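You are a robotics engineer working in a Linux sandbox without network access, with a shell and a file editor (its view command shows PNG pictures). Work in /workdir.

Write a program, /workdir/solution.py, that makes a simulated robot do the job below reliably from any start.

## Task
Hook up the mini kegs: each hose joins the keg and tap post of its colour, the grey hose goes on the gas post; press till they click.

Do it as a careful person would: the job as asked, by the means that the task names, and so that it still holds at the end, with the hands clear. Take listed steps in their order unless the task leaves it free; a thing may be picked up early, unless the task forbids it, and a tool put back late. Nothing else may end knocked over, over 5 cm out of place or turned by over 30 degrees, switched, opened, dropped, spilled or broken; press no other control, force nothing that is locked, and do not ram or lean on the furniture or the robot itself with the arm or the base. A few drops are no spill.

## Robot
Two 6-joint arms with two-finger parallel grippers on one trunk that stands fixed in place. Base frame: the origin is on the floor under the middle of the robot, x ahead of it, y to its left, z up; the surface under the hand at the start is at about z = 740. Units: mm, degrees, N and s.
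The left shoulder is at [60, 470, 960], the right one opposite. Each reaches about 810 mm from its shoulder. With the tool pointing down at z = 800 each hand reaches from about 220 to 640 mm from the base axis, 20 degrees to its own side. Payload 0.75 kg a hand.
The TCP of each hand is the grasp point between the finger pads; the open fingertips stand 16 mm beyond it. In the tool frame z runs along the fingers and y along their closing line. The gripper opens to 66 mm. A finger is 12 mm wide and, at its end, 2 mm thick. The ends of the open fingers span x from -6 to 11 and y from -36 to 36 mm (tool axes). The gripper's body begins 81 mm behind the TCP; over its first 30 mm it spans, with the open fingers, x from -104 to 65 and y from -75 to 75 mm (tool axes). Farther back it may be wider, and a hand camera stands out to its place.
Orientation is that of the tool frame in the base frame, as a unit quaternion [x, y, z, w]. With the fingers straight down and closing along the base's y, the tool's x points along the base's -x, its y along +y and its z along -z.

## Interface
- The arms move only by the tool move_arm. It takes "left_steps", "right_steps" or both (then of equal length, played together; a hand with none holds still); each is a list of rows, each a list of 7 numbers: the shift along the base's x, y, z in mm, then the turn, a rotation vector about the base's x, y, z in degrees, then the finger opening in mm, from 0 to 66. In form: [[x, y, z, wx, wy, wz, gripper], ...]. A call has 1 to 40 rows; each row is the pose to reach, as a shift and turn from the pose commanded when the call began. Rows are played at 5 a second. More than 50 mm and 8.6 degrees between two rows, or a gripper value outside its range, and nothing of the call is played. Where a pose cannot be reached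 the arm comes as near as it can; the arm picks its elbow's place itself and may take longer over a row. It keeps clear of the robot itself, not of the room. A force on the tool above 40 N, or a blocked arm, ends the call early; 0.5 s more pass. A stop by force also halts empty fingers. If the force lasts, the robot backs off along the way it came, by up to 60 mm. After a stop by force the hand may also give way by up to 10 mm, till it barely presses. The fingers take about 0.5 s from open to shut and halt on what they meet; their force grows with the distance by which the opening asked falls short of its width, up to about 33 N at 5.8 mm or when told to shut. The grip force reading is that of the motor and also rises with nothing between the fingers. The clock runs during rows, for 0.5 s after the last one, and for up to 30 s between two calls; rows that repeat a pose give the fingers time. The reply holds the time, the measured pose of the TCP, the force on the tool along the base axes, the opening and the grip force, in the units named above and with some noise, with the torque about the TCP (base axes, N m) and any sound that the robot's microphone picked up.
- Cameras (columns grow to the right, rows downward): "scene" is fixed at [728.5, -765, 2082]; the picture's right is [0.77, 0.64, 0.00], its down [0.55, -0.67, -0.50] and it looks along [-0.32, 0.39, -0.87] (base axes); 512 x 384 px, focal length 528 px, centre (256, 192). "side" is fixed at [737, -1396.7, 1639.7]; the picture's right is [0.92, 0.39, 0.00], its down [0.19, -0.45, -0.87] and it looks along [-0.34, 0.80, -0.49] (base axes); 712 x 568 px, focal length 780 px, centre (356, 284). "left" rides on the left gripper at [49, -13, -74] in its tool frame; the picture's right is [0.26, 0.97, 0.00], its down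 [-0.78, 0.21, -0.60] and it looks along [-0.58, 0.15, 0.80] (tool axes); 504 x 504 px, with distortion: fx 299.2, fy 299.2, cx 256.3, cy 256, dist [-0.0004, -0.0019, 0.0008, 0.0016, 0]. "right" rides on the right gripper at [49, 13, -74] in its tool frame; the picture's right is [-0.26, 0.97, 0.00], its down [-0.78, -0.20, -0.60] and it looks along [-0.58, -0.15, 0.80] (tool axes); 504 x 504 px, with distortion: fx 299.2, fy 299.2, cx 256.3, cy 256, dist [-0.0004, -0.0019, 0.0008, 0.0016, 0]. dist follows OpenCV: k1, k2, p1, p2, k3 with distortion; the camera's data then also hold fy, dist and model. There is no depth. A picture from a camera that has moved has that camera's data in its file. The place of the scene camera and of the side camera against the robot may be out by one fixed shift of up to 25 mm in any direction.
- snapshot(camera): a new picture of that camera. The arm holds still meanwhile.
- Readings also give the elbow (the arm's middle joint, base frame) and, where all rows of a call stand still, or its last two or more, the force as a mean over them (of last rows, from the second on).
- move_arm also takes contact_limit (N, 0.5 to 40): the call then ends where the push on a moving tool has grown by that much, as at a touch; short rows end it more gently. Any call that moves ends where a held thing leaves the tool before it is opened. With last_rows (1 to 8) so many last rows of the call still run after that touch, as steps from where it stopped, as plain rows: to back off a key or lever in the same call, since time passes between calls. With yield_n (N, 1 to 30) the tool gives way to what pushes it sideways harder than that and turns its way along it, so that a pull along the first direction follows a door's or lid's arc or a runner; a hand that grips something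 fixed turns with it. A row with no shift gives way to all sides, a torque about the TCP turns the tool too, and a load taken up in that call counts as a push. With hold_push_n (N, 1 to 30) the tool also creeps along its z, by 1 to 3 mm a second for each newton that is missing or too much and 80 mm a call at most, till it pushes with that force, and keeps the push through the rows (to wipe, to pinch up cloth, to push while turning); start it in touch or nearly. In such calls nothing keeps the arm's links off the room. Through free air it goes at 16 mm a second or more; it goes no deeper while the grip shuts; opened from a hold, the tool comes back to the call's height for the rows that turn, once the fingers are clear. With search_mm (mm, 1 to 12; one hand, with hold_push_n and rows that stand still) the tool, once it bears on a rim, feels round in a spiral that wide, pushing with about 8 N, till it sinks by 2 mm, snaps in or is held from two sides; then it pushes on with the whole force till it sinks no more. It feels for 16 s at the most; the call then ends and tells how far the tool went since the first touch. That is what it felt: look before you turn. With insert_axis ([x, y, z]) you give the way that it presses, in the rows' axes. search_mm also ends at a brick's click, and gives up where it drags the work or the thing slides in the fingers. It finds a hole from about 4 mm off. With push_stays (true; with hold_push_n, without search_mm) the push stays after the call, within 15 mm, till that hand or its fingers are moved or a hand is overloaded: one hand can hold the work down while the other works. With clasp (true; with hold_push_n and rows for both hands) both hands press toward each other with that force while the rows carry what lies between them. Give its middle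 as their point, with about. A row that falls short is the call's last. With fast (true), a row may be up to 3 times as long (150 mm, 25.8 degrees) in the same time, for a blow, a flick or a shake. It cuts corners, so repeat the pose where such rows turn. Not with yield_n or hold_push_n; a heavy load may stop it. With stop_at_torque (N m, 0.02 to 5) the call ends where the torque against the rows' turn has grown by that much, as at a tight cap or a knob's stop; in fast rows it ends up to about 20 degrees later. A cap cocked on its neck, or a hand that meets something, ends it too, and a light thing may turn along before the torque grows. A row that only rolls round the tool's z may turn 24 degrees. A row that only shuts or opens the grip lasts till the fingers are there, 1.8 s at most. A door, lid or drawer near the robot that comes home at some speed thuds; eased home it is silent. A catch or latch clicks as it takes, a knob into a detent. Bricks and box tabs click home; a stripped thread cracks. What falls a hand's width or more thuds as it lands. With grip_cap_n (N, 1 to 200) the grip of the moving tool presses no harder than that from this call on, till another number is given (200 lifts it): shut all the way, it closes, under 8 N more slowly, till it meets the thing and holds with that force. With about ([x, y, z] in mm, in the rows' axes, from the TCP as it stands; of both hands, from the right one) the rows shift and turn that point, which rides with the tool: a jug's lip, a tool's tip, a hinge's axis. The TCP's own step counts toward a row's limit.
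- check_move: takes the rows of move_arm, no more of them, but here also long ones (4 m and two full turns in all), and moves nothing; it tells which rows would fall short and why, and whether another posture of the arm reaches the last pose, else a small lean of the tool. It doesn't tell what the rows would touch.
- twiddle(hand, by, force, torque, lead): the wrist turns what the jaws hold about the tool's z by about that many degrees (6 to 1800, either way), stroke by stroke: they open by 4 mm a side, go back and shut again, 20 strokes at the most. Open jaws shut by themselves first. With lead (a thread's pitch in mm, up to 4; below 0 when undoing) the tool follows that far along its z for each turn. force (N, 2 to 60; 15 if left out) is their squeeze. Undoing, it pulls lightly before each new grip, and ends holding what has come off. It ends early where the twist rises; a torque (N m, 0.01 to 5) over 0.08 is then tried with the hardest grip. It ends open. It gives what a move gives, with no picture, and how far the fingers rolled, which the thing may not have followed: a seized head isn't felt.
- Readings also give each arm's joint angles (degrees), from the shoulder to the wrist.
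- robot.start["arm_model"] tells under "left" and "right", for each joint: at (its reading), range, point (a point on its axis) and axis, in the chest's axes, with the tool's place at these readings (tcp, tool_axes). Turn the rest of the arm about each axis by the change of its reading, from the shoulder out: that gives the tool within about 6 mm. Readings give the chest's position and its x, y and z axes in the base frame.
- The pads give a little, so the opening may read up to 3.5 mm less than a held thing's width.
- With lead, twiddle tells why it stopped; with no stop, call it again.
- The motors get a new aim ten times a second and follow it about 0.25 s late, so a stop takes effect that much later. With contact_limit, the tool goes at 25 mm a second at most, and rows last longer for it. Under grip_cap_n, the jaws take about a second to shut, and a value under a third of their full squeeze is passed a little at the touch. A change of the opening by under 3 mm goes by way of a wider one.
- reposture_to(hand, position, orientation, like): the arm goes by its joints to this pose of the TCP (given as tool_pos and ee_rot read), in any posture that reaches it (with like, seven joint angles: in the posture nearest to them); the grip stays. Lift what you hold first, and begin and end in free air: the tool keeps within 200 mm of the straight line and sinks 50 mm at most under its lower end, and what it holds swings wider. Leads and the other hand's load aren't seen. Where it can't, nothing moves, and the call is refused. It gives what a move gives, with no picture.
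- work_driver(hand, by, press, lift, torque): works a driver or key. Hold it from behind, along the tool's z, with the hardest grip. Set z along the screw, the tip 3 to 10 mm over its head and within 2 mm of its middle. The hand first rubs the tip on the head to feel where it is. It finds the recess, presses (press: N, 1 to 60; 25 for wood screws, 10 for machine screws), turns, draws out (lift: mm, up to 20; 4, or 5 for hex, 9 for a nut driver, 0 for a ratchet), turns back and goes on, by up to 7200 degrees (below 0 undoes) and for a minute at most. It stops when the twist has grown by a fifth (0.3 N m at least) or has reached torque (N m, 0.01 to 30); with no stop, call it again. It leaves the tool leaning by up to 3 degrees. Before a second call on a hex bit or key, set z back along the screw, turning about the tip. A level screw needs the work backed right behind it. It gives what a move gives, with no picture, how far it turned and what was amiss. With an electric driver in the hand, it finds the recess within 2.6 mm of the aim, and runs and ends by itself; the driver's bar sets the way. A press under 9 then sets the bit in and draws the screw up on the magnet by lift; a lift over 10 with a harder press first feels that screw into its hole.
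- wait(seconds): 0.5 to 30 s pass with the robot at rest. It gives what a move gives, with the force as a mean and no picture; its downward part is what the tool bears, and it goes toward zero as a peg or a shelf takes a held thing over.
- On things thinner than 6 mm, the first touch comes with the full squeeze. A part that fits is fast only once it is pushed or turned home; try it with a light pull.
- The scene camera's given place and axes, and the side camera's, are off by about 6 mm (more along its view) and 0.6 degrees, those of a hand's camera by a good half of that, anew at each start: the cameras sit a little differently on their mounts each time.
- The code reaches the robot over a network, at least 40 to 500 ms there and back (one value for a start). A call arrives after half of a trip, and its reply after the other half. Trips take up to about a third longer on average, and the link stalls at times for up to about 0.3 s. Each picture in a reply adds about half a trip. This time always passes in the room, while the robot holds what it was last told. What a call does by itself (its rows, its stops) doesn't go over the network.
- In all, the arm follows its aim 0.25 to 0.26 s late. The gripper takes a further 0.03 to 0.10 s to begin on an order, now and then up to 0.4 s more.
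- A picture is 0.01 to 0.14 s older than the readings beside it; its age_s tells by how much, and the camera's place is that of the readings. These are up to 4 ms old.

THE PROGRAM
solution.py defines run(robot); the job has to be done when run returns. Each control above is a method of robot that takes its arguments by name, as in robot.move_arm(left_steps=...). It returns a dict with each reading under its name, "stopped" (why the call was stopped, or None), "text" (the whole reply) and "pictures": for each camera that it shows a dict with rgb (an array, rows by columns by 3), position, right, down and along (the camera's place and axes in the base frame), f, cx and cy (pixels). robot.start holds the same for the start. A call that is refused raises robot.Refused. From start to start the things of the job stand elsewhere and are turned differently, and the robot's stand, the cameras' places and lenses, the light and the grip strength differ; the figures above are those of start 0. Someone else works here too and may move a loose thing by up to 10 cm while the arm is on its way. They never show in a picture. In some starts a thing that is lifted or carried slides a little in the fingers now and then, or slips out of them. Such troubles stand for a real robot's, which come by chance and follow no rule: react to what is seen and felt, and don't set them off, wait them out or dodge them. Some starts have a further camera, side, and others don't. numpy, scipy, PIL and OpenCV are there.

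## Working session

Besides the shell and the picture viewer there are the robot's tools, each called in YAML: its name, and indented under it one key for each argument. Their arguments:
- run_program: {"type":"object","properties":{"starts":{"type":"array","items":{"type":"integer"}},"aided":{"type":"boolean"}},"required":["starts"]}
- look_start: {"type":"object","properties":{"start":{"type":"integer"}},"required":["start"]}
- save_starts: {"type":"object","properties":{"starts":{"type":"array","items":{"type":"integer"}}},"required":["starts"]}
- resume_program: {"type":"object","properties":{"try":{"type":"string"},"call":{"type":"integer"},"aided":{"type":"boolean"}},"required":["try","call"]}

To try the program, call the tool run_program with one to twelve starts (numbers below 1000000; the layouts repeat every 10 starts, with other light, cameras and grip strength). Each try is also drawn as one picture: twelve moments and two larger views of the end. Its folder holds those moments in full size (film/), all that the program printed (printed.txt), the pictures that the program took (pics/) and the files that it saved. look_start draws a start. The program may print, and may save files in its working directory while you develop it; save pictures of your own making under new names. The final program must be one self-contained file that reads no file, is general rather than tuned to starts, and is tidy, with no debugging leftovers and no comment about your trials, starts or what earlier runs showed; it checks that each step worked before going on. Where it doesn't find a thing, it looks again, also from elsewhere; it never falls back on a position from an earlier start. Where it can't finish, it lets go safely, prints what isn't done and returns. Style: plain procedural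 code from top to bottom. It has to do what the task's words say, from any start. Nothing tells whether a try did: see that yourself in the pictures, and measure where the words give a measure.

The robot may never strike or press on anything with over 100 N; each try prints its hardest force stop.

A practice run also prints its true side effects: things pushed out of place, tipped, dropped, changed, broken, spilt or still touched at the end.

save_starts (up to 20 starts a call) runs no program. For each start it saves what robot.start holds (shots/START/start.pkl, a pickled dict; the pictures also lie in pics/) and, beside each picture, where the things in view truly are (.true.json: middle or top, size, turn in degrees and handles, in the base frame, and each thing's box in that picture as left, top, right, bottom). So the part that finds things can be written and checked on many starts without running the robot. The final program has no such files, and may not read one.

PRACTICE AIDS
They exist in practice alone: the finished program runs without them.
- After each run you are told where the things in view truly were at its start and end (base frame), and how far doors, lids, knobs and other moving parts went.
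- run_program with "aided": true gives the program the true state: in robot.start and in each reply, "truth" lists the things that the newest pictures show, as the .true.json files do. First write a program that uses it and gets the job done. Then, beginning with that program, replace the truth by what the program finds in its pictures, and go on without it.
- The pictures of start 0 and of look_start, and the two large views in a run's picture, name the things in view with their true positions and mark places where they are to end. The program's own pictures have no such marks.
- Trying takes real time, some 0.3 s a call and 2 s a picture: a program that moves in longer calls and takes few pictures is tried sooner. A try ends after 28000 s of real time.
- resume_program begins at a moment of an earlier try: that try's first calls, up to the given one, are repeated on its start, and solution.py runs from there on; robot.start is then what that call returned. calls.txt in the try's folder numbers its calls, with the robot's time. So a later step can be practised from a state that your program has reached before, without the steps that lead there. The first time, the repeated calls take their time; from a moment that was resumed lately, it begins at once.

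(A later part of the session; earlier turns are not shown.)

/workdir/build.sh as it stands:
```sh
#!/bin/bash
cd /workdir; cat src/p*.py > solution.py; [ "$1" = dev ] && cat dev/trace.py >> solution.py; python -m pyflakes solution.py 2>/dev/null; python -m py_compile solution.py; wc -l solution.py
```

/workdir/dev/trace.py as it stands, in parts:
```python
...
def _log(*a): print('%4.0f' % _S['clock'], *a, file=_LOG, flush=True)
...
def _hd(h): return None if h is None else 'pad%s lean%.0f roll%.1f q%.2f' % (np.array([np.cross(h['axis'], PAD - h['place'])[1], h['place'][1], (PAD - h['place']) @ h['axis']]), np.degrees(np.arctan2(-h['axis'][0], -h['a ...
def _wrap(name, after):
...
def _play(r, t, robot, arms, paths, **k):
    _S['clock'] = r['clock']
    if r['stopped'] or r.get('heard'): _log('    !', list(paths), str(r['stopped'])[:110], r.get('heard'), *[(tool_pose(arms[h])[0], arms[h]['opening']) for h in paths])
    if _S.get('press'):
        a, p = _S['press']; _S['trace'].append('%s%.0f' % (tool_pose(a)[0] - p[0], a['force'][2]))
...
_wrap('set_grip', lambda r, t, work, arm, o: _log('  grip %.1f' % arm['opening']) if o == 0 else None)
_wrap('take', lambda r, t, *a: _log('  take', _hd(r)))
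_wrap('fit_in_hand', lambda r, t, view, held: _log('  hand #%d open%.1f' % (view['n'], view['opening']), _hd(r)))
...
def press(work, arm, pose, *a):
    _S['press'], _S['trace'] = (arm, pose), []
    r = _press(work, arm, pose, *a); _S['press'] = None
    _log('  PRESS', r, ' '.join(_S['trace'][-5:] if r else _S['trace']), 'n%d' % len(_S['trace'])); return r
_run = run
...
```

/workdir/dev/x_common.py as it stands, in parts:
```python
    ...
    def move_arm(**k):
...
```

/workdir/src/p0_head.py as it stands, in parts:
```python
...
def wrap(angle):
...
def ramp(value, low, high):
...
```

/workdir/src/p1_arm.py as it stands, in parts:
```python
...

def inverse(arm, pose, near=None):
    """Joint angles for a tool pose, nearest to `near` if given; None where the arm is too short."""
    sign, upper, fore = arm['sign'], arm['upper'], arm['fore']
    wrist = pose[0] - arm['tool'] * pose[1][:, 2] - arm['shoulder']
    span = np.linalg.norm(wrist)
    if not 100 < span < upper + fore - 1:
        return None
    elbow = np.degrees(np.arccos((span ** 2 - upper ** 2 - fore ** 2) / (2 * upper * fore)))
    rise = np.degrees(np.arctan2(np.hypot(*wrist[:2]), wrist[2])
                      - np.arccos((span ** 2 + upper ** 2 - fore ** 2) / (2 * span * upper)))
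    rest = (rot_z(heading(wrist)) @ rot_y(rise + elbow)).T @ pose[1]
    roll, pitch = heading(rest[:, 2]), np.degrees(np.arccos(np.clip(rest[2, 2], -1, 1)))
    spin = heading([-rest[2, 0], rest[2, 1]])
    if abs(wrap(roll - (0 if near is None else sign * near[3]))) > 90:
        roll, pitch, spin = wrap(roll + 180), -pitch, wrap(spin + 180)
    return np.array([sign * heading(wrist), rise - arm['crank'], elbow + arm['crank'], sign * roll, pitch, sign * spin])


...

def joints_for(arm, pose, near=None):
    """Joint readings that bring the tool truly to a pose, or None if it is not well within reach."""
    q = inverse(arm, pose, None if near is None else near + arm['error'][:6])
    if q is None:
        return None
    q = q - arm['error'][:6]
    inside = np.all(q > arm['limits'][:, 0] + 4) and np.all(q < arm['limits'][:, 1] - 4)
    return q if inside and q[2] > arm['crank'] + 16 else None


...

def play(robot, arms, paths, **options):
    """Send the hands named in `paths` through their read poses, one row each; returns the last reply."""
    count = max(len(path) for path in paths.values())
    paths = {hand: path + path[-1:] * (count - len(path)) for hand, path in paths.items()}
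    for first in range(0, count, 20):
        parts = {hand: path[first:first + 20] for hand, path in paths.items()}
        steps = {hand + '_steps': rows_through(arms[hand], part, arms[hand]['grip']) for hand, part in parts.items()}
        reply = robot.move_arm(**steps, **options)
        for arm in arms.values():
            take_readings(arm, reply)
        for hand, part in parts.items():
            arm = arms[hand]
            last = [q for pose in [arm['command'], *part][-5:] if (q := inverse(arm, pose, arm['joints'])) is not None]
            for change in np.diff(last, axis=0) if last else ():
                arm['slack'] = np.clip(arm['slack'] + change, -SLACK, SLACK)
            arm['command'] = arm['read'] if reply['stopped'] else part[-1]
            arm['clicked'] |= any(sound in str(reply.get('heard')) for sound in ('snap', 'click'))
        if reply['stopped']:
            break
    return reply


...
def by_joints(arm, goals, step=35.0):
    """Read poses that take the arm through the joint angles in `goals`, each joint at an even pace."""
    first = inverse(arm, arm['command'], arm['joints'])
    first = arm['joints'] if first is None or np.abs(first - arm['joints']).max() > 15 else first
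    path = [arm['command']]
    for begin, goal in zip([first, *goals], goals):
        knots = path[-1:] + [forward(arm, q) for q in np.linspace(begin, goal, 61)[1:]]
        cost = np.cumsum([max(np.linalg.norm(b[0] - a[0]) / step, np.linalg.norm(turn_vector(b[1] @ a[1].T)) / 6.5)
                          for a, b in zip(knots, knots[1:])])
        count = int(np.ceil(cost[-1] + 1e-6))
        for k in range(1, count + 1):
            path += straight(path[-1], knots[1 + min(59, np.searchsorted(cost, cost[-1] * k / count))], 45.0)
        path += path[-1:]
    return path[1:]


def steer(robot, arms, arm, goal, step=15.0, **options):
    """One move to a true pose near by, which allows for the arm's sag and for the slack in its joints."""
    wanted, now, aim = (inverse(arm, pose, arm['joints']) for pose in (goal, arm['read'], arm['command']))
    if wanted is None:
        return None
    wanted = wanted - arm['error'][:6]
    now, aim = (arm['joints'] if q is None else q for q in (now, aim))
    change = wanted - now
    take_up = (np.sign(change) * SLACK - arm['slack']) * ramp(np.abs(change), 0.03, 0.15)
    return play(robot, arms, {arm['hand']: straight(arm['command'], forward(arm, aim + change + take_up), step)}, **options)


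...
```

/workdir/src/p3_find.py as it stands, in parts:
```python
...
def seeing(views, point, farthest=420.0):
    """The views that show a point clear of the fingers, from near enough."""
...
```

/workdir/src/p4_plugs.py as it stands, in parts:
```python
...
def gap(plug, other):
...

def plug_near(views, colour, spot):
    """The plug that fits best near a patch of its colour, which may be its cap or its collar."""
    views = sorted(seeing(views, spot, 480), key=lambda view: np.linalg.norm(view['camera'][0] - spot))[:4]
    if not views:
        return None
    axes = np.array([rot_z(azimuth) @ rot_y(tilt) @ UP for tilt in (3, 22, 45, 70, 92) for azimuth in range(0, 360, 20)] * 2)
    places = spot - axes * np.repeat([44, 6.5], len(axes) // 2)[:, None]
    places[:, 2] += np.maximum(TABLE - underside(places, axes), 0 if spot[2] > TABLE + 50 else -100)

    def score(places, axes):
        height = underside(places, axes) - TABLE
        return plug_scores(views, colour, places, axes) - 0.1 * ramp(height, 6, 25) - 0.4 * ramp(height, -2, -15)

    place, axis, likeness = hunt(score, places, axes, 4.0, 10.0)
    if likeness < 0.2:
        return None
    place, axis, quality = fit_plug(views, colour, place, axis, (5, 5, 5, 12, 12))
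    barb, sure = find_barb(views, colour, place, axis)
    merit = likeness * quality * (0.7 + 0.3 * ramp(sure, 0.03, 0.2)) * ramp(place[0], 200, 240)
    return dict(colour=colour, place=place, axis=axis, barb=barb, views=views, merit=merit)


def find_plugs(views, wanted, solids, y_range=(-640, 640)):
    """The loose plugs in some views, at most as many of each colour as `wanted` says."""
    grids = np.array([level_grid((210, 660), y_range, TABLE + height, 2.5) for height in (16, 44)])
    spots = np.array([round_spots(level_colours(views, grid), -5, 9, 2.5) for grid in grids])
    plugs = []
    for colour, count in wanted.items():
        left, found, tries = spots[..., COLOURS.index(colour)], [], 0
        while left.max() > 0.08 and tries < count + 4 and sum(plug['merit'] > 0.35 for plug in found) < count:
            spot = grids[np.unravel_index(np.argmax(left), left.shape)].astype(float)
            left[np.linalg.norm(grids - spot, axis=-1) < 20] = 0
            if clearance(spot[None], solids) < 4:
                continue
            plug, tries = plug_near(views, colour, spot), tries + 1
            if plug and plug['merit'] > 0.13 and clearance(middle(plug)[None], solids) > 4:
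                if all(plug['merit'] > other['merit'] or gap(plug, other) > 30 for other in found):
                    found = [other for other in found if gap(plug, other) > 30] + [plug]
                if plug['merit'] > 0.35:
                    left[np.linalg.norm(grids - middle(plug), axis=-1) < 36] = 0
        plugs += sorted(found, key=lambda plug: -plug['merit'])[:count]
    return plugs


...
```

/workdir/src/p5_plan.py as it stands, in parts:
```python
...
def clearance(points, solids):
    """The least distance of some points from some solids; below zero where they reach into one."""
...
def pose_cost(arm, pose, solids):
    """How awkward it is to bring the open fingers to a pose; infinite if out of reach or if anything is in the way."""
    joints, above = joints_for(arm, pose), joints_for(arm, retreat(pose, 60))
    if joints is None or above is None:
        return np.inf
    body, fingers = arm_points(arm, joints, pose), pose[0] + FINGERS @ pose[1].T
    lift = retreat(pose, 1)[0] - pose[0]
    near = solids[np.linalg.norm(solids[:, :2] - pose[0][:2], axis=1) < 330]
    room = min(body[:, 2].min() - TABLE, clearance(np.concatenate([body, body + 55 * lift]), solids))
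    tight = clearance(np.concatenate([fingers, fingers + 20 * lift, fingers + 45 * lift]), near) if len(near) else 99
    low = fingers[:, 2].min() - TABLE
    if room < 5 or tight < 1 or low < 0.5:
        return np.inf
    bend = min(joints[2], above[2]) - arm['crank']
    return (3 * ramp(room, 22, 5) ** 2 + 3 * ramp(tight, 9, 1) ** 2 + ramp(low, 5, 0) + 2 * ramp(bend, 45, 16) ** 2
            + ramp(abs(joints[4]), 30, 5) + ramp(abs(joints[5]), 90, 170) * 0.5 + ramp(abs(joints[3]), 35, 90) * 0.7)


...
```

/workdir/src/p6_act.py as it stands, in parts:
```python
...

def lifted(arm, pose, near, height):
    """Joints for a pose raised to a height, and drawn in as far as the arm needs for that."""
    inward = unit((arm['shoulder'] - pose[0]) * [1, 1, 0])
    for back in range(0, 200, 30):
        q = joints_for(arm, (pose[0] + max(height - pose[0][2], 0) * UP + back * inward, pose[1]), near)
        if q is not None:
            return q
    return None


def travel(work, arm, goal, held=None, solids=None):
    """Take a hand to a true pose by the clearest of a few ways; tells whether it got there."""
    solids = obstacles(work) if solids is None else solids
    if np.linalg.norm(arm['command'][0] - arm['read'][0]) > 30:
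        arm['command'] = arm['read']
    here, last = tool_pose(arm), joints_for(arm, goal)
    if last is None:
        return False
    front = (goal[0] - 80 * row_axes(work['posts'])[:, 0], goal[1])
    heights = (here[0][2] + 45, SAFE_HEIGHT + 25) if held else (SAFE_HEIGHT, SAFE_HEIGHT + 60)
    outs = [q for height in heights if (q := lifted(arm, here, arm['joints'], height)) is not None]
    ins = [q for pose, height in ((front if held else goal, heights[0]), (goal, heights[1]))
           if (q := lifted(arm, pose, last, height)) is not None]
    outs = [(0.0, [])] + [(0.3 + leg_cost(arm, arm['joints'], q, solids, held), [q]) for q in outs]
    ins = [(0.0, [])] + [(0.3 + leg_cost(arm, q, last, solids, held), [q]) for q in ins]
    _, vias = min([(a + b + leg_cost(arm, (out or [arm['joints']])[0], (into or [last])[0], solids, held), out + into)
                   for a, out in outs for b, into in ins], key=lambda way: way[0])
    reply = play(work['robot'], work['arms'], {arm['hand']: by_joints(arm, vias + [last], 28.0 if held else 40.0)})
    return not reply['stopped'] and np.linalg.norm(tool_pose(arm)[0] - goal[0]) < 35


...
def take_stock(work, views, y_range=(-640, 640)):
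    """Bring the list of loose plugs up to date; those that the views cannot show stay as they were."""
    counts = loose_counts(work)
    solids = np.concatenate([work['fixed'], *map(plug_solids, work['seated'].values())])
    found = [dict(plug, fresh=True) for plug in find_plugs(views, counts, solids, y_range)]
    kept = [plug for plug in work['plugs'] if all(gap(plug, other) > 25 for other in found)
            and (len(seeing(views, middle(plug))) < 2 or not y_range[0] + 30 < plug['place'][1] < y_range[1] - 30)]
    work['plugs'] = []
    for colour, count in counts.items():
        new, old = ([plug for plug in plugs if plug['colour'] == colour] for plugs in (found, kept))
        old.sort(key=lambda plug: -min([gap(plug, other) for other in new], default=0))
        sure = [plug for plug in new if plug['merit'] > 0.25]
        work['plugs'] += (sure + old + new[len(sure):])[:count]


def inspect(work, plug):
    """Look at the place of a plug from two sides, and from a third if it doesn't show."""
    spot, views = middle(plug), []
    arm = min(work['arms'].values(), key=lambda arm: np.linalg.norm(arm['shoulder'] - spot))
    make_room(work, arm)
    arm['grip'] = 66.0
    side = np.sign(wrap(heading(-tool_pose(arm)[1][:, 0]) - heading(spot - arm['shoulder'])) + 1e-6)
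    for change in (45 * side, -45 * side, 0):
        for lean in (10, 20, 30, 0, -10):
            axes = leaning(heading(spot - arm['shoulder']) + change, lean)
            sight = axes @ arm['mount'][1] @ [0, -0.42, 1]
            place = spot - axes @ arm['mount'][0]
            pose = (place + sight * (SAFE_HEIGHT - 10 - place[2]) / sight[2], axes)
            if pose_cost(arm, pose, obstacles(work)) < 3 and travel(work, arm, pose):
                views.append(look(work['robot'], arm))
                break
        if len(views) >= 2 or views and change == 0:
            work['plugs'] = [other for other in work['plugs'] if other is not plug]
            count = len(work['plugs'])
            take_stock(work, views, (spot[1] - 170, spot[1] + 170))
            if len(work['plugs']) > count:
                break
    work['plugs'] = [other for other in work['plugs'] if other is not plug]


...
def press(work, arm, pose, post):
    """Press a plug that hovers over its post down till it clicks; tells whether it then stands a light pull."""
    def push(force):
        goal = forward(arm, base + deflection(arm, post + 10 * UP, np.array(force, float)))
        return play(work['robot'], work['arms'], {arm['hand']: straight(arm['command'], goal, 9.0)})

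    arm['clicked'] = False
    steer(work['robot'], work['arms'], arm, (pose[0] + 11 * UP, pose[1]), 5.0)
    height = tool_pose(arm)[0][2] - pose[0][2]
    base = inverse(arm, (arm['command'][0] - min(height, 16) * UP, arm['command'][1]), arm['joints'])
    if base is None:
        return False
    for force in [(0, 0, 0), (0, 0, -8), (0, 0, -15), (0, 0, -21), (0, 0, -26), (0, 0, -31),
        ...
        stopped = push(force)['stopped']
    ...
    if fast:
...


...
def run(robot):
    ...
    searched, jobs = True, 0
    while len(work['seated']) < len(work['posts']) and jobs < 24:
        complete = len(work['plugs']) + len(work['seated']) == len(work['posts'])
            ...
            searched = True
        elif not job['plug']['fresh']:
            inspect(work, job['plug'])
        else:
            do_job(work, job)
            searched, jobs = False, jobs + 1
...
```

```bash
cd /workdir; python - <<'E'
import re
def sub(f,*pairs):
    s=open(f).read()
    for a,b in pairs:
        assert a in s,(f,a)
        s=s.replace(a,b)
    open(f,'w').write(s)
open('dev/ed.py','w').write('''def sub(f,*pairs):
    f='/workdir/'+f; s=open(f).read()
    for a,b in pairs:
        assert a in s,(f,a)
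        s=s.replace(a,b)
    open(f,'w').write(s)
def swap(f,first,last,new):
    f='/workdir/'+f; s=open(f).read(); a=s.index(first); b=s.index(last,a+1) if last else len(s)
    open(f,'w').write(s[:a]+new+s[b:])
''')
sub('src/p1_arm.py',
("def inverse(arm, pose, near=None):\n    \"\"\"Joint angles for a tool pose, nearest to `near` if given; None where the arm is too short.\"\"\"","def inverse(arm, pose):\n    \"\"\"Joint angles for a tool pose, with the elbow up and the wrist bent down; None where the arm is too short.\"\"\""),
("""    if abs(wrap(roll - (0 if near is None else sign * near[3]))) > 90:
        roll, pitch, spin = wrap(roll + 180), -pitch, wrap(spin + 180)
""",""),
("def joints_for(arm, pose, near=None):","def joints_for(arm, pose):"),
("inverse(arm, pose, None if near is None else near + arm['error'][:6])","inverse(arm, pose)"),
("q[2] > arm['crank'] + 16 else None","q[2] > arm['crank'] + 16 and q[4] > 14 else None"),
("inverse(arm, pose, arm['joints'])","inverse(arm, pose)"),
("inverse(arm, arm['command'], arm['joints'])","inverse(arm, arm['command'])"),
("    first = arm['joints'] if first is None or np.abs(first - arm['joints']).max() > 15 else first\n","    first = arm['joints'] if first is None else first\n"),
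("""        reply = robot.move_arm(**steps, **options)
""","""        reply = robot.move_arm(**steps)
        if 'out of reach' in reply['text']:
            reply = dict(reply, stopped='out of reach')
"""),
("def play(robot, arms, paths, **options):","def play(robot, arms, paths):"),
("def steer(robot, arms, arm, goal, step=15.0, **options):","def steer(robot, arms, arm, goal, step=15.0):"),
("step)}, **options)","step)})"),
("for first in range(0, count, 20):","for first in range(0, count, 40):"),("path[first:first + 20]","path[first:first + 40]"),
)
sub('src/p5_plan.py',("ramp(abs(joints[4]), 30, 5) + ramp(abs(joints[5]), 90, 170) * 0.5 + ramp(abs(joints[3]), 35, 90) * 0.7)","ramp(joints[4], 35, 14) + 0.5 * ramp(abs(joints[5]), 90, 170) + 1.5 * ramp(abs(joints[3]), 35, 150))"))
sub('src/p6_act.py',("def lifted(arm, pose, near, height):","def lifted(arm, pose, height):"),("pose[1]), near)","pose[1]))"),
("lifted(arm, here, arm['joints'], height)","lifted(arm, here, height)"),("lifted(arm, pose, last, height)","lifted(arm, pose, height)"),
("arm['command'][1]), arm['joints'])","arm['command'][1]))"),
("""    found = [dict(plug, fresh=True) for plug in find_plugs(views, counts, solids, y_range)]
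    kept = [plug for plug in work['plugs'] if all(gap(plug, other) > 25 for other in found)
""","""    found = [dict(plug, fresh=len(plug['views']) > 1) for plug in find_plugs(views, counts, solids, y_range)]
    kept = [plug for plug in work['plugs'] if all(gap(plug, other) > 25 for other in found if other['fresh'])
"""),
("""        sure = [plug for plug in new if plug['merit'] > 0.25]
        work['plugs'] += (sure + old + new[len(sure):])[:count]
""","""        sure = [plug for plug in new if plug['fresh'] and plug['merit'] > 0.25]
        unsure = [plug for plug in new if all(gap(plug, other) > 45 for other in sure + old)]
        work['plugs'] += (sure + old + unsure)[:count]
"""),
("""            count = len(work['plugs'])
            take_stock(work, views, (spot[1] - 170, spot[1] + 170))
            if len(work['plugs']) > count:
                break
""","""            take_stock(work, views, (spot[1] - 170, spot[1] + 170))
            if any(other['fresh'] and other['colour'] == plug['colour'] and gap(plug, other) < 170 for other in work['plugs']):
                break
"""),
("""        elif not job['plug']['fresh']:
            inspect(work, job['plug'])
""","""        elif not job['plug']['fresh']:
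            inspect(work, job['plug'])
            jobs += 0.25
"""),("jobs < 24","jobs < 30"))
sub('src/p4_plugs.py',("""def plug_near(views, colour, spot):
    \"\"\"The plug that fits best near a patch of its colour, which may be its cap or its collar.\"\"\"
    views = sorted(seeing(views, spot, 480), key=lambda view: np.linalg.norm(view['camera'][0] - spot))[:4]
""","""def plug_near(views, colour, spot, solids):
    \"\"\"The plug that fits best near a patch of its colour, which may be its cap or its collar.\"\"\"
    views = [view for view in seeing(views, spot, 480) if clearance(np.linspace(spot, view['camera'][0], 40), solids) > 0]
    views = sorted(views, key=lambda view: np.linalg.norm(view['camera'][0] - spot))[:4]
"""),("plug_near(views, colour, spot), tries","plug_near(views, colour, spot, solids), tries"),
("ramp(place[0], 200, 240)\n","ramp(place[0], 200, 240)\n    merit *= 0.6 if len(views) < 2 else 1.0\n"))
sub('dev/trace.py',("_S['trace'][-5:] if r else _S['trace']","_S['trace'][-5:-3] if r and len(_S['trace'])<10 else _S['trace']"),
("""_wrap('take', lambda r, t, *a: _log('  take', _hd(r)))""","""_wrap('take', lambda r, t, *a: r or _log('  take FAILED'))"""),
("""    if r['stopped'] or r.get('heard'): _log""","""    if r['stopped'] or r.get('heard', 'snap') != 'snap': _log"""))
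E
./build.sh dev; cat > dev/brief.sh <<'E'
#!/bin/bash
# short digest of run logs
for d in /workdir/runs/$1*; do echo "== $(basename $d)"; grep -E "FAILED|!|PRESS False|put down|SEARCH|END|None|STAND|settle off|grip (0|[0-9]|1[0-9]|2[5-9]|3[0-9])\.|n1[0-9]$" $d/dbg.txt | cut -c1-${2:-200}; done
E
chmod +x dev/brief.sh
```

```text
1381 solution.py
```

run_program:
  starts: [100,101,102,103,104]

```text
start 100: the program ran to its end; ended at 1327 s after 865 calls; force stops 23, the hardest at 92 N; side effects: none; picture: runs/016_start100/film.png
truly, at the start (base frame, mm): yellow hose middle [305.0, -104.0, 753.0]; yellow hose plug middle [301.0, 207.0, 763.0], turned -25.0 degrees; yellow hose plug middle [304.0, -352.0, 763.0], turned 31.0 degrees; red hose middle [299.0, 1.0, 757.0]; red hose plug middle [313.0, 250.0, 762.0], turned -124.0 degrees; red hose plug middle [320.0, -308.0, 763.0], turned 160.0 degrees; blue hose middle [407.0, -65.0, 752.0]; blue hose plug middle [379.0, 185.0, 762.0], turned 120.0 degrees; blue hose plug middle [377.0, -372.0, 764.0], turned 159.0 degrees; grey gas hose middle [432.0, -476.0, 806.0]; grey hose plug middle [347.0, -365.0, 766.0], turned 57.0 degrees
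truly, at the end (base frame, mm): yellow hose middle [437.0, -146.0, 857.0]; yellow hose plug middle [482.0, 85.0, 943.0], turned -35.0 degrees; yellow hose plug middle [480.0, -309.0, 845.0], turned -101.0 degrees; red hose middle [360.0, -128.0, 826.0]; red hose plug middle [480.0, -40.0, 941.0], turned -95.0 degrees; red hose plug middle [480.0, -171.0, 845.0], turned -85.0 degrees; blue hose middle [431.0, -8.0, 900.0]; blue hose plug middle [483.0, 216.0, 941.0], turned -26.0 degrees; blue hose plug middle [482.0, -237.0, 846.0], turned -127.0 degrees; grey gas hose middle [497.0, -454.0, 833.0]; grey hose plug middle [489.0, -381.0, 845.0], turned 78.0 degrees
All plugs have clicked home.

start 101: the program ran to its end; ended at 769 s after 424 calls; force stops 1, the hardest at 40 N; side effects: none; picture: runs/016_start101/film.png
truly, at the start (base frame, mm): yellow hose middle [257.0, -33.0, 752.0]; yellow hose plug middle [304.0, 233.0, 762.0], turned -93.0 degrees; yellow hose plug middle [305.0, -327.0, 762.0], turned -129.0 degrees; red hose middle [385.0, 161.0, 750.0]; red hose plug middle [430.0, 357.0, 762.0], turned 163.0 degrees; red hose plug middle [362.0, -146.0, 762.0], turned -177.0 degrees; blue hose middle [394.0, 91.0, 755.0]; blue hose plug middle [354.0, 342.0, 762.0], turned 149.0 degrees; blue hose plug middle [445.0, -201.0, 762.0], turned -114.0 degrees; grey gas hose middle [477.0, -468.0, 800.0]; grey hose plug middle [332.0, -435.0, 762.0], turned 59.0 degrees
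truly, at the end (base frame, mm): yellow hose middle [512.0, -94.0, 897.0]; yellow hose plug middle [530.0, 139.0, 941.0], turned -82.0 degrees; yellow hose plug middle [530.0, -260.0, 845.0], turned -90.0 degrees; red hose middle [456.0, -86.0, 864.0]; red hose plug middle [531.0, 11.0, 941.0], turned -107.0 degrees; red hose plug middle [531.0, -122.0, 846.0], turned -71.0 degrees; blue hose middle [522.0, 63.0, 889.0]; blue hose plug middle [533.0, 274.0, 940.0], turned -153.0 degrees; blue hose plug middle [581.0, -146.0, 795.0], turned -10.0 degrees; grey gas hose middle [477.0, -401.0, 832.0]; grey hose plug middle [529.0, -331.0, 846.0], turned -90.0 degrees
Not hooked up: blue tap

start 102: the program ran to its end; ended at 342 s after 217 calls; force stops 0; side effects: none; picture: runs/016_start102/film.png
truly, at the start (base frame, mm): yellow hose middle [310.0, -6.0, 756.0]; yellow hose plug middle [304.0, 281.0, 762.0], turned -74.0 degrees; yellow hose plug middle [314.0, -280.0, 762.0], turned 85.0 degrees; red hose middle [325.0, 227.0, 749.0]; red hose plug middle [321.0, 504.0, 762.0], turned 5.0 degrees; red hose plug middle [362.0, 161.0, 762.0], turned 19.0 degrees; blue hose middle [382.0, 20.0, 752.0]; blue hose plug middle [420.0, 282.0, 762.0], turned -83.0 degrees; blue hose plug middle [465.0, -248.0, 762.0], turned -111.0 degrees; grey gas hose middle [507.0, -373.0, 800.0]; grey hose plug middle [409.0, -282.0, 762.0], turned 84.0 degrees
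truly, at the end (base frame, mm): yellow hose middle [433.0, -32.0, 856.0]; yellow hose plug middle [530.0, 190.0, 941.0], turned -91.0 degrees; yellow hose plug middle [532.0, -206.0, 845.0], turned -138.0 degrees; red hose middle [434.0, 36.0, 821.0]; red hose plug middle [530.0, 62.0, 941.0], turned -121.0 degrees; red hose plug middle [531.0, -70.0, 845.0], turned -97.0 degrees; blue hose middle [455.0, 91.0, 855.0]; blue hose plug middle [530.0, 320.0, 941.0], turned -92.0 degrees; blue hose plug middle [530.0, -140.0, 845.0], turned -90.0 degrees; grey gas hose middle [515.0, -322.0, 828.0]; grey hose plug middle [532.0, -276.0, 845.0], turned -135.0 degrees
All plugs have clicked home.

start 103: the program ran to its end; ended at 495 s after 292 calls; force stops 0; side effects: none; picture: runs/016_start103/film.png
truly, at the start (base frame, mm): yellow hose middle [311.0, -130.0, 754.0]; yellow hose plug middle [306.0, 178.0, 763.0], turned -32.0 degrees; yellow hose plug middle [312.0, -382.0, 762.0], turned 38.0 degrees; red hose middle [356.0, 92.0, 754.0]; red hose plug middle [305.0, 346.0, 762.0], turned -95.0 degrees; red hose plug middle [462.0, -202.0, 763.0], turned -153.0 degrees; blue hose middle [422.0, 4.0, 757.0]; blue hose plug middle [358.0, 289.0, 763.0], turned 79.0 degrees; blue hose plug middle [450.0, -257.0, 762.0], turned 5.0 degrees; grey gas hose middle [463.0, -397.0, 816.0]; grey hose plug middle [452.0, -301.0, 762.0], turned -123.0 degrees
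truly, at the end (base frame, mm): yellow hose middle [483.0, -157.0, 869.0]; yellow hose plug middle [531.0, 87.0, 941.0], turned -56.0 degrees; yellow hose plug middle [530.0, -310.0, 845.0], turned -85.0 degrees; red hose middle [453.0, -104.0, 874.0]; red hose plug middle [531.0, -36.0, 941.0], turned -135.0 degrees; red hose plug middle [534.0, -165.0, 845.0], turned -172.0 degrees; blue hose middle [520.0, -22.0, 908.0]; blue hose plug middle [530.0, 220.0, 941.0], turned -88.0 degrees; blue hose plug middle [537.0, -243.0, 847.0], turned 33.0 degrees; grey gas hose middle [515.0, -453.0, 823.0]; grey hose plug middle [530.0, -380.0, 845.0], turned -89.0 degrees
All plugs have clicked home.

start 104: the program ran to its end; ended at 102 s after 60 calls; force stops 0; side effects: none; picture: runs/016_start104/film.png
truly, at the start (base frame, mm): yellow hose middle [371.0, -222.0, 752.0]; yellow hose plug middle [455.0, -46.0, 762.0], turned 162.0 degrees; yellow hose plug middle [276.0, -471.0, 762.0], turned 81.0 degrees; red hose middle [350.0, -154.0, 751.0]; red hose plug middle [367.0, 143.0, 762.0], turned 7.0 degrees; red hose plug middle [362.0, -413.0, 762.0], turned -113.0 degrees; blue hose middle [391.0, -193.0, 749.0]; blue hose plug middle [422.0, 79.0, 762.0], turned -40.0 degrees; blue hose plug middle [423.0, -475.0, 763.0], turned -151.0 degrees; grey gas hose middle [477.0, -480.0, 819.0]; grey hose plug middle [457.0, -389.0, 762.0], turned -150.0 degrees
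truly, at the end (base frame, mm): yellow hose middle [371.0, -222.0, 752.0]; yellow hose plug middle [455.0, -46.0, 762.0], turned 162.0 degrees; yellow hose plug middle [276.0, -471.0, 762.0], turned 81.0 degrees; red hose middle [350.0, -154.0, 751.0]; red hose plug middle [367.0, 143.0, 762.0], turned 7.0 degrees; red hose plug middle [362.0, -413.0, 762.0], turned -113.0 degrees; blue hose middle [391.0, -193.0, 749.0]; blue hose plug middle [422.0, 79.0, 762.0], turned -40.0 degrees; blue hose plug middle [423.0, -475.0, 763.0], turned -151.0 degrees; grey gas hose middle [477.0, -480.0, 819.0]; grey hose plug middle [457.0, -389.0, 762.0], turned -150.0 degrees
Nothing is hooked up: the posts were not found.
```

```bash
cd /workdir; dev/brief.sh 016
```

```text
== 016_start100
  99     ! ['right'] stopped in row 1 (right hand): the force on the tool passed its limit at 41 N (the readings are from after the None (array([ 476.8, -168.2,  861.8]), 23.1)
 101   PRESS False [-1.4  4.7 16.5]6 [-1.9  4.5 13.9]25 [-1.4  3.4 10.8]29 [-1.4  3.3 10.5]30 [-1.5  3.  10.1]34 [-1.7  2.6 10.4]5 [-1.4  2.7 10. ]20 [-1.5  2.5 10.2]3 n8
 120     ! ['right'] stopped in row 2 (right hand): the force on the tool passed its limit at 40 N (the readings are from after the None (array([ 480.7, -173.8,  859.7]), 23.1)
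 122   PRESS False [ 0.7 -1.7 15.9]1 [1.3 0.1 7.4]13 [1.1 0.1 6.1]19 [1.1 0.1 5.9]25 [1.1 0.3 5.3]29 [1.2 0.5 4.7]35 [1.1 0.5 4.5]35 [1.2 0.4 4.3]37 [0.8 0.4 4.2]34 [0.9 0.5 4.2]36 [0.6 0.2 5.6]4 [0.6
 136     ! ['right'] stopped in row 1 (right hand): the force on the tool passed its limit at 42 N (the readings are from after the None (array([ 481.4, -173.8,  858.9]), 22.8)
 138   PRESS False [ 0.2  0.2 13.1]4 [0.9 0.3 6. ]13 [1.1 0.1 5.2]18 [1.1 0.1 4.8]25 [1.4 0.3 4.6]29 [1.5 0.1 4.4]37 [1.5 0.2 4.3]39 [1.2 0.1 5.1]5 [1.2 0.1 5. ]14 [ 1.1 -0.   5.1]6 n10
 155     ! ['right'] stopped in row 1 (right hand): the force on the tool passed its limit at 40 N (the readings are from after the None (array([ 481.3, -174.1,  860.2]), 22.8)
 157   PRESS False [ 0.4  0.4 12.4]1 [1.1 0.5 8.1]13 [1.1 0.5 7.6]21 [1.2 0.3 7.1]25 [1.2 0.3 6.7]29 [1.4 0.4 6. ]34 [1.3 0.4 5.9]39 [1.3 0.5 5.5]36 [1.  0.4 5.6]34 [1.  0.1 6.1]4 [1.1 0.2 6.3]9 [1.1 
 171   put down red[ 353 -234  764] t0 b-155 m0.00
 214   PRESS False [ 0.6  0.6 12.6]6 [1.3 0.6 8.2]15 [1.5 0.6 7.9]22 [1.4 0.6 6.6]22 [1.6 0.5 4.4]24 [1.6 0.4 2.9]26 [1.6 0.5 2.4]33 [1.4 0.8 2.3]33 [1.1 0.7 2. ]30 [1.1 0.7 2. ]32 [1.5 0.6 1.4]36 [1.
 228     ! ['right'] stopped in row 1 (right hand): the force on the tool passed its limit at 40 N (the readings are from after the None (array([ 487. , -174.9,  857.6]), 23.0)
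 230   PRESS False [ 0.8 -0.5 16.1]3 [0.1 0.2 8.2]17 [ 0.1 -0.   7.7]21 [0.3 0.1 6.8]30 [0.3 0.1 6.5]35 [0.2 0.1 6.5]35 [0.2 0.1 6.4]36 [ 0.  -0.   7.1]4 [-0.1 -0.9  7.3]17 [-0.2 -1.   7.4]7 n10
 245     ! ['right'] stopped in row 1 (right hand): the force on the tool passed its limit at 41 N (the readings are from after the None (array([ 486.9, -174.6,  857.5]), 23.0)
 247   PRESS False [-0.5  0.  14.5]3 [-0.2  0.2  7.4]15 [-0.2  0.2  7.1]17 [-0.3  0.1  6.4]23 [-0.3  0.2  6. ]27 [-0.2  0.3  5.9]38 [-0.4  0.1  6.8]5 [-0.4  0.1  6.8]11 [-0.3  0.2  7.3]-1 n9
 265     ! ['right'] stopped in row 1 (right hand): the force on the tool passed its limit at 40 N (the readings are from after the None (array([ 486.8, -174.7,  858.5]), 22.9)
 267   PRESS False [ 1.3  0.3 17.1]1 [-0.   0.1  9.1]17 [-0.   0.1  8.8]20 [-0.4  0.   8.2]24 [-0.3  0.1  7.8]29 [-0.1  0.   7.3]35 [-0.2  0.   7.1]38 [-0.5  0.1  8.1]4 [-0.4  0.   8. ]13 [-0.4  0.   
 277   settle off [-2.5 -2.5 -4.7] (3, 1.5)
 281   put down red[356 -91 767] t1 b-116 m0.00
 305   take FAILED
 348     ! ['right'] stopped in row 1 (right hand): the force on the tool passed its limit at 40 N (the readings are from after the None (array([ 479.7, -169.5,  865.2]), 23.1)
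 350   PRESS False [ 1.1  3.  15.5]4 [ 1.6  2.5 10.9]20 [0.5 3.4 9. ]22 [0.1 3.6 8.3]27 [-0.5  4.   6.9]32 [-0.7  4.   6.7]38 [-0.7  4.   6.5]38 [-0.9  3.9  7.7]6 [-1.7  4.1  7.4]17 [-1.8  4.1  7.5]7 
 363     ! ['right'] stopped in row 1 (right hand): the force on the tool passed its limit at 40 N (the readings are from after the None (array([ 481.9, -174. ,  866. ]), 23.6)
 365   PRESS False [ 0.8  0.2 14.2]5 [ 2.   1.2 13.1]21 [ 1.3  0.6 11.7]25 [ 1.   0.6 11. ]27 [ 1.2  0.5 10.3]32 [1.  0.6 9.8]36 [ 0.8  0.5 11.1]6 [ 0.9  0.7 10.6]17 [ 0.9  0.6 11.1]8 n9
 378     ! ['right'] stopped in row 1 (right hand): the force on the tool passed its limit at 40 N (the readings are from after the None (array([ 481.9, -174.5,  866. ]), 23.0)
 380   PRESS False [ 0.2  1.8 12.9]2 [ 1.   1.2 11.9]18 [ 0.6  1.  11.5]24 [ 0.8  0.8 11.1]31 [ 0.6  0.9 10.8]35 [ 0.4  0.6 11.1]5 [ 0.6  0.9 11. ]14 [ 0.6  0.9 11.3]6 n8
 394     ! ['right'] stopped in row 1 (right hand): the force on the tool passed its limit at 40 N (the readings are from after the None (array([ 482.4, -174.7,  863.1]), 23.1)
 396   PRESS False [-0.5  0.9 13.1]4 [ 1.   1.2 11.7]18 [ 0.9  0.9 10.5]24 [0.7 0.9 9.6]30 [1.  0.7 8.9]31 [0.9 0.4 7.9]34 [0.9 0.4 7.4]37 [0.7 0.3 8. ]5 [0.7 0.3 7.8]13 [0.6 0.4 8.1]1 n10
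 411   put down red[ 354 -173  764] t0 b-151 m0.00
 447     ! ['right'] stopped in row 1 (right hand): the force on the tool passed its limit at 41 N (the readings are from after the None (array([ 488.1, -173.8,  874. ]), 22.8)
 449   PRESS False [ 2.5  1.4 17.1]9 [ 6.1  3.3 15.1]20 [ 7.4  3.2 14.5]29 [ 7.7  3.  14.1]36 [ 7.7  2.7 14.8]4 [ 7.8  2.  15.3]20 [ 8.   1.7 15.4]10 n7
 465   PRESS False [ 1.8  0.7 17.7]9 [ 4.8  2.6 16.9]19 [ 6.5  3.5 15.3]21 [ 7.   4.  13.7]24 [4.8 1.  9.4]37 [ 4.4  0.  10.6]33 [ 4.3  0.1 11. ]15 [ 4.5  0.1 11.2]4 n8
 490     ! ['left', 'right'] None thud, thud (array([ 323.9,   25.8, 1006.4]), 65.9) (array([ 429.5, -437.5, 1005.3]), 66.1)
 528 SEARCHED
 721 SEARCHED
 776   travel FAILED [ 482.5   84.5 1017.5] [383.6 -51.8 826.5]
 776   travel FAILED [ 482.5   84.5 1017.5] [383.6 -51.8 826.5]
 776   travel FAILED [ 482.5   84.5 1017.5] [383.6 -51.8 826.5]
 776   travel FAILED [ 482.5   84.5 1017.5] [383.6 -51.8 826.5]
 780   hand #120 open22.7 None
 784   settle off [-17.4  13.3  -0.2] (3, 4)
 785     ! ['right'] stopped in row 2 (right hand): the arm was blocked; the commanded pose is now the measured one None (array([367.9, -44.7, 783.2]), 22.6)
 785   settle off [-25.6  19.8  -2.9] (3, 1.5)
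 788   put down yel[379 -52 765] t2 b169 m0.00
 800     ! ['right'] out of reach None (array([318.5, -33.4, 988.7]), 44.9)
 800   travel FAILED [313.3 -44.  827. ] [318.5 -33.4 988.7]
 800   take FAILED
 820   grip 28.7
 827   hand #127 open28.7 None
 845     ! ['right'] stopped in row 4 (right hand): the force on the tool passed its limit at 40 N (the readings are from after the None (array([430.3,  70.2, 953.8]), 65.7)
 845   travel FAILED [ 298.2 -538.5  975. ] [430.3  70.2 953.8]
 847     ! ['right'] stopped in row 6 (right hand): the force on the tool passed its limit at 40 N (the readings are from after the None (array([429.8,  73.2, 965.4]), 65.6)
 847   travel FAILED [ 260.6 -566.7  975. ] [429.8  73.2 965.4]
 849     ! ['right'] stopped in row 6 (right hand): the force on the tool passed its limit at 40 N (the readings are from after the None (array([431.9,  72.4, 967.2]), 65.7)
 849   travel FAILED [ 213.7 -601.2  975. ] [431.9  72.4 967.2]
 851     ! ['right'] stopped in row 6 (right hand): the force on the tool passed its limit at 40 N (the readings are from after the None (array([434.3,  70.3, 973.7]), 65.7)
 851   travel FAILED [ 331.  -513.3  975. ] [434.3  70.3 973.7]
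 853     ! ['right'] stopped in row 6 (right hand): the force on the tool passed its limit at 40 N (the readings are from after the None (array([443.5,  51.7, 974.4]), 65.7)
 853   travel FAILED [ 361.7 -489.3  975. ] [443.5  51.7 974.4]
 905 SEARCHED
 922   grip 28.8
 924   hand #151 open28.7 None
 930   hand #152 open28.7 None
 934     ! ['right'] stopped in row 1 (right hand): the force on the tool passed its limit at 40 N (the readings are from after the None (array([ 474.2, -309. ,  871.5]), 26.6)
 934   settle off [-1.8 -3.9 -8.9] (1.0, 4)
 935   hand #153 open26.6 None
 940     ! ['right'] stopped in row 1 (right hand): the force on the tool passed its limit at 42 N (the readings are from after the None (array([ 477. , -311.9,  871.2]), 26.6)
 940   settle off [-4.5 -0.9 -8.6] (1.0, 4)
 942   hand #154 open26.6 None
 947   settle off [-4.3  0.9 -7.5] (1.0, 4)
 948   hand #155 open26.6 None
 950     ! ['right'] stopped in row 2 (right hand): the force on the tool passed its limit at 40 N (the readings are from after the None (array([ 471.7, -312.4,  870.8]), 26.5)
 950   settle off [ 0.8 -0.5 -8.2] (1.0, 4)
 959   travel FAILED [ 351.6 -213.   824.1] [ 370.8 -244.9  825.9]
 962   put down yel[ 365 -237  818] t91 b38 m0.00
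 978   take FAILED
 999   settle off [-1.1 -3.4 -3. ] (1.5, 1.2)
1002   take FAILED
1009 JOB 1.7s (('tap', 'grey'), 'right', (25, 58, 0, 0), 'STAND', '8.0', 'gre[ 363 -311  754] t94 b159 m0.29')
1022   settle off [-0.9 -2.9 -0.5] (1.5, 1.2)
1023     ! ['right'] stopped in row 1 (right hand): the force on the tool passed its limit at 92 N (the readings are from after the None (array([ 364.3, -299.5,  759. ]), 48.6)
1026   take FAILED
1045   take FAILED
1066   settle off [-0.2 -2.8 -2.6] (1.5, 1.2)
1068   grip 30.0
1069   hand #171 open29.8 None
1086   hand #174 open28.6 None
1102   PRESS False [ 1.4 -1.  13.9]4 [ 2.1 -1.1  7.8]11 [ 2.3 -1.2  7.1]20 [ 2.8 -0.6  1.3]22 [ 3.7 -0.9 -2.3]25 [ 4.4 -1.6 -5.3]25 [ 4.6 -1.8 -7.2]29 [ 4.7 -1.9 -7.4]30 [ 4.5 -1.9 -7.3]27 [ 4.6 -1.8 
1103     ! ['right'] stopped in row 4 (right hand): the force on the tool passed its limit at 40 N (the readings are from after the None (array([ 494.9, -322.5,  843.1]), 25.3)
1103   settle off [-4.2  0.9 32.5] (5, 12)
1105   hand #175 open25.4 None
1116     ! ['right'] stopped in row 1 (right hand): the force on the tool passed its limit at 43 N (the readings are from after the None (array([ 496. , -322.1,  836.9]), 25.5)
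1118   PRESS False [-0.3  0.2 10.6]2 [0.1 1.8 2.9]7 [1.4 2.3 1.5]13 [1.5 2.2 1.3]21 [1.7 2.2 1.1]27 [1.4 2.2 0.8]34 [1.5 2.2 0.7]37 [1.4 2.3 1.5]2 [1.3 2.3 1.7]5 [-0.1  2.4  3.2]-4 n10
1133   put down yel[ 328 -226  757] t85 b-116 m0.00
1161   grip 33.2
1163   take FAILED
1183   grip 29.6
1207 JOB 0.1s None
1251 SEARCHED
1262   take FAILED
1272 JOB 0.4s (('tap', 'grey'), 'right', (7, -90, 180, 0), 'STAND', '14.6', 'gre[ 384 -327  753] t109 b-15 m0.14')
1278   take FAILED
1298   grip 28.9
1327 END real 1882s pics 214 seated 7
== 016_start101
 121   PRESS True [ 1.7 -0.4 16.4]5 [ 3.2 -0.8 10.4]11 [ 3.7 -0.7  9.1]16 [ 3.2 -0.8  6.8]20 [ 3.2 -0.7  6.4]24 [0.1 0.1 0.3]24 [-0.8  0.  -4.7]29 [-1.3  0.8 -4. ]3 [-1.4  1.  -3.5]-11 [-1.1  0.7 -3.9
 166   settle off [-1.8 -1.4 -3.3] (3, 1.5)
 170   put down red[ 360 -138  765] t0 b-149 m0.00
 292     ! ['right'] stopped in row 2 (right hand): the force on the tool passed its limit at 40 N (the readings are from after the None (array([ 441.8, -168.5,  791.7]), 48.0)
 292   settle off [ -9.1  -7.5 -15.7] (1.5, 1.2)
 296   take FAILED
 318   settle off [1.2 2.1 2.5] (1.5, 1.2)
 320   grip 0.0
 324   take FAILED
 415   hand #55 open23.0 None
 435   PRESS False [-0.7 -0.1 16. ]4 [-1.2 -0.   7.1]8 [-1.4 -0.1  6.1]8 [-1.7 -0.   4.9]11 [-1.6  0.1  4.2]18 [-2.   0.3  3.6]21 [-2.3  0.5  2.1]22 [-2.3  0.8  0.9]22 [-2.8  0.9  0.7]22 [-3.   0.9  0
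 458   PRESS False [-0.3  0.8 14.7]3 [-1.4  0.1  9.2]6 [-1.7  0.4  5.8]10 [-1.9  0.   4.6]15 [-2.7  1.   3.8]13 [-2.5  0.8  3.4]22 [-2.6  0.8  2.9]23 [-2.6  1.   2.6]20 [-3.1  0.9  0.1]26 [-3.3  1.5 -
 512   grip 29.3
 523   travel FAILED [ 528.  -188.5  894.5] [ 505.7 -158.9  890.1]
 525   hand #62 open28.4 None
 529     ! ['right'] stopped in row 2 (right hand): the arm was blocked; the commanded pose is now the measured one None (array([ 506.9, -170.3,  866.7]), 28.5)
 529   settle off [  9.7 -19.6  -2. ] (1.0, 4)
 530   hand #63 open28.5 None
 537   settle off [ 3.5 -4.5  1.2] (1.0, 4)
 555   PRESS False [ 4.8 -1.7 16.9]6 [7.  0.2 9.8]13 [7.2 0.3 8.9]18 [7.4 0.4 8.3]22 [7.9 0.6 7.6]26 [7.7 0.4 6.5]29 [7.5 0.7 5.1]30 [7.5 0.7 4.7]29 [7.3 0.9 4. ]30 [6.9 0.8 3.3]30 [7.  0.7 2.9]32 [6.
 558   settle off [-6.7 14.2  1.5] (5, 12)
 559   hand #64 open29.3 None
 583   PRESS False [ 1.  -0.4 14.3]2 [1.7 4.4 6.1]8 [2.7 4.7 5. ]12 [4.  2.9 2.5]16 [4.  2.9 2.2]19 [3.7 2.6 0.9]24 [3.7 2.6 0.8]28 [3.8 2.6 0.8]27 [3.7 2.7 0.7]30 [3.8 2.8 0.7]31 [3.6 2.6 0.7]28 [3.1
 589     ! ['right'] stopped in row 16 (right hand): the held thing left the tool; the commanded pose is now the measured one None (array([ 453. , -214.6,  887.2]), 0.6)
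 589   travel FAILED [ 358.6 -149.1  827.9] [ 453.  -214.6  887.2]
 592   put down blu[ 465 -223  888] t40 b-107 m0.00
 658 SEARCHED
 707   PRESS True [-1.4  1.2 19.5]9 [ 3.5 -0.7  5.7]11 [ 2.9 -0.9  3.5]17 [ 1.3 -0.8  0.3]19 [ 1.2 -0.7  0.1]20 [ 0.  -0.7 -3.1]22 [-0.1 -0.5 -4.1]26 [ 0.  -0.5 -4.4]25 [-0.3 -0.3 -4. ]-2 [-0.5 -0.3 -
 763 SEARCHED
 763 JOB 0.0s None
 769 END real 830s pics 111 seated 6
== 016_start102
 224   take FAILED
 342 END real 392s pics 56 seated 7
== 016_start103
 148   grip 29.0
 151   take FAILED
 215   travel FAILED [ 537.3  -52.  1008.6] [314.8 342.1 830.5]
 215   travel FAILED [ 537.3  -52.  1008.6] [314.8 342.1 830.5]
 215   travel FAILED [ 537.3  -52.  1008.6] [314.8 342.1 830.5]
 215   travel FAILED [ 537.3  -52.  1008.6] [314.8 342.1 830.5]
 224   put down red[350 255 762] t0 b-174 m0.00
 249   travel FAILED [ 537.4  -52.4 1008.4] [350.4 259.7 828.8]
 249   travel FAILED [ 537.4  -52.4 1008.4] [350.4 259.7 828.8]
 249   travel FAILED [ 537.4  -52.4 1008.4] [350.4 259.7 828.8]
 249   travel FAILED [ 537.4  -52.4 1008.4] [350.4 259.7 828.8]
 258   put down red[390 256 763] t0 b-141 m0.00
 303   PRESS True [-0.1  0.5 14.8]-1 [ 1.  -0.5 10.1]7 [ 0.9 -0.2  6. ]9 [0.3 0.7 4.1]16 [-0.2  1.1  3.6]21 [-0.8  1.6  1.9]21 [-0.6  2.1 -2.5]26 [-1.   1.3 -3.1]-0 [-1.   1.  -3.2]-12 [-0.8  1.3 -3.1
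 425   settle off [ 1.3 -2.7 -0.1] (1.5, 1.2)
 427   grip 28.3
 495 END real 578s pics 68 seated 7
== 016_start104
 102 END real 174s pics 40 seated 0
```

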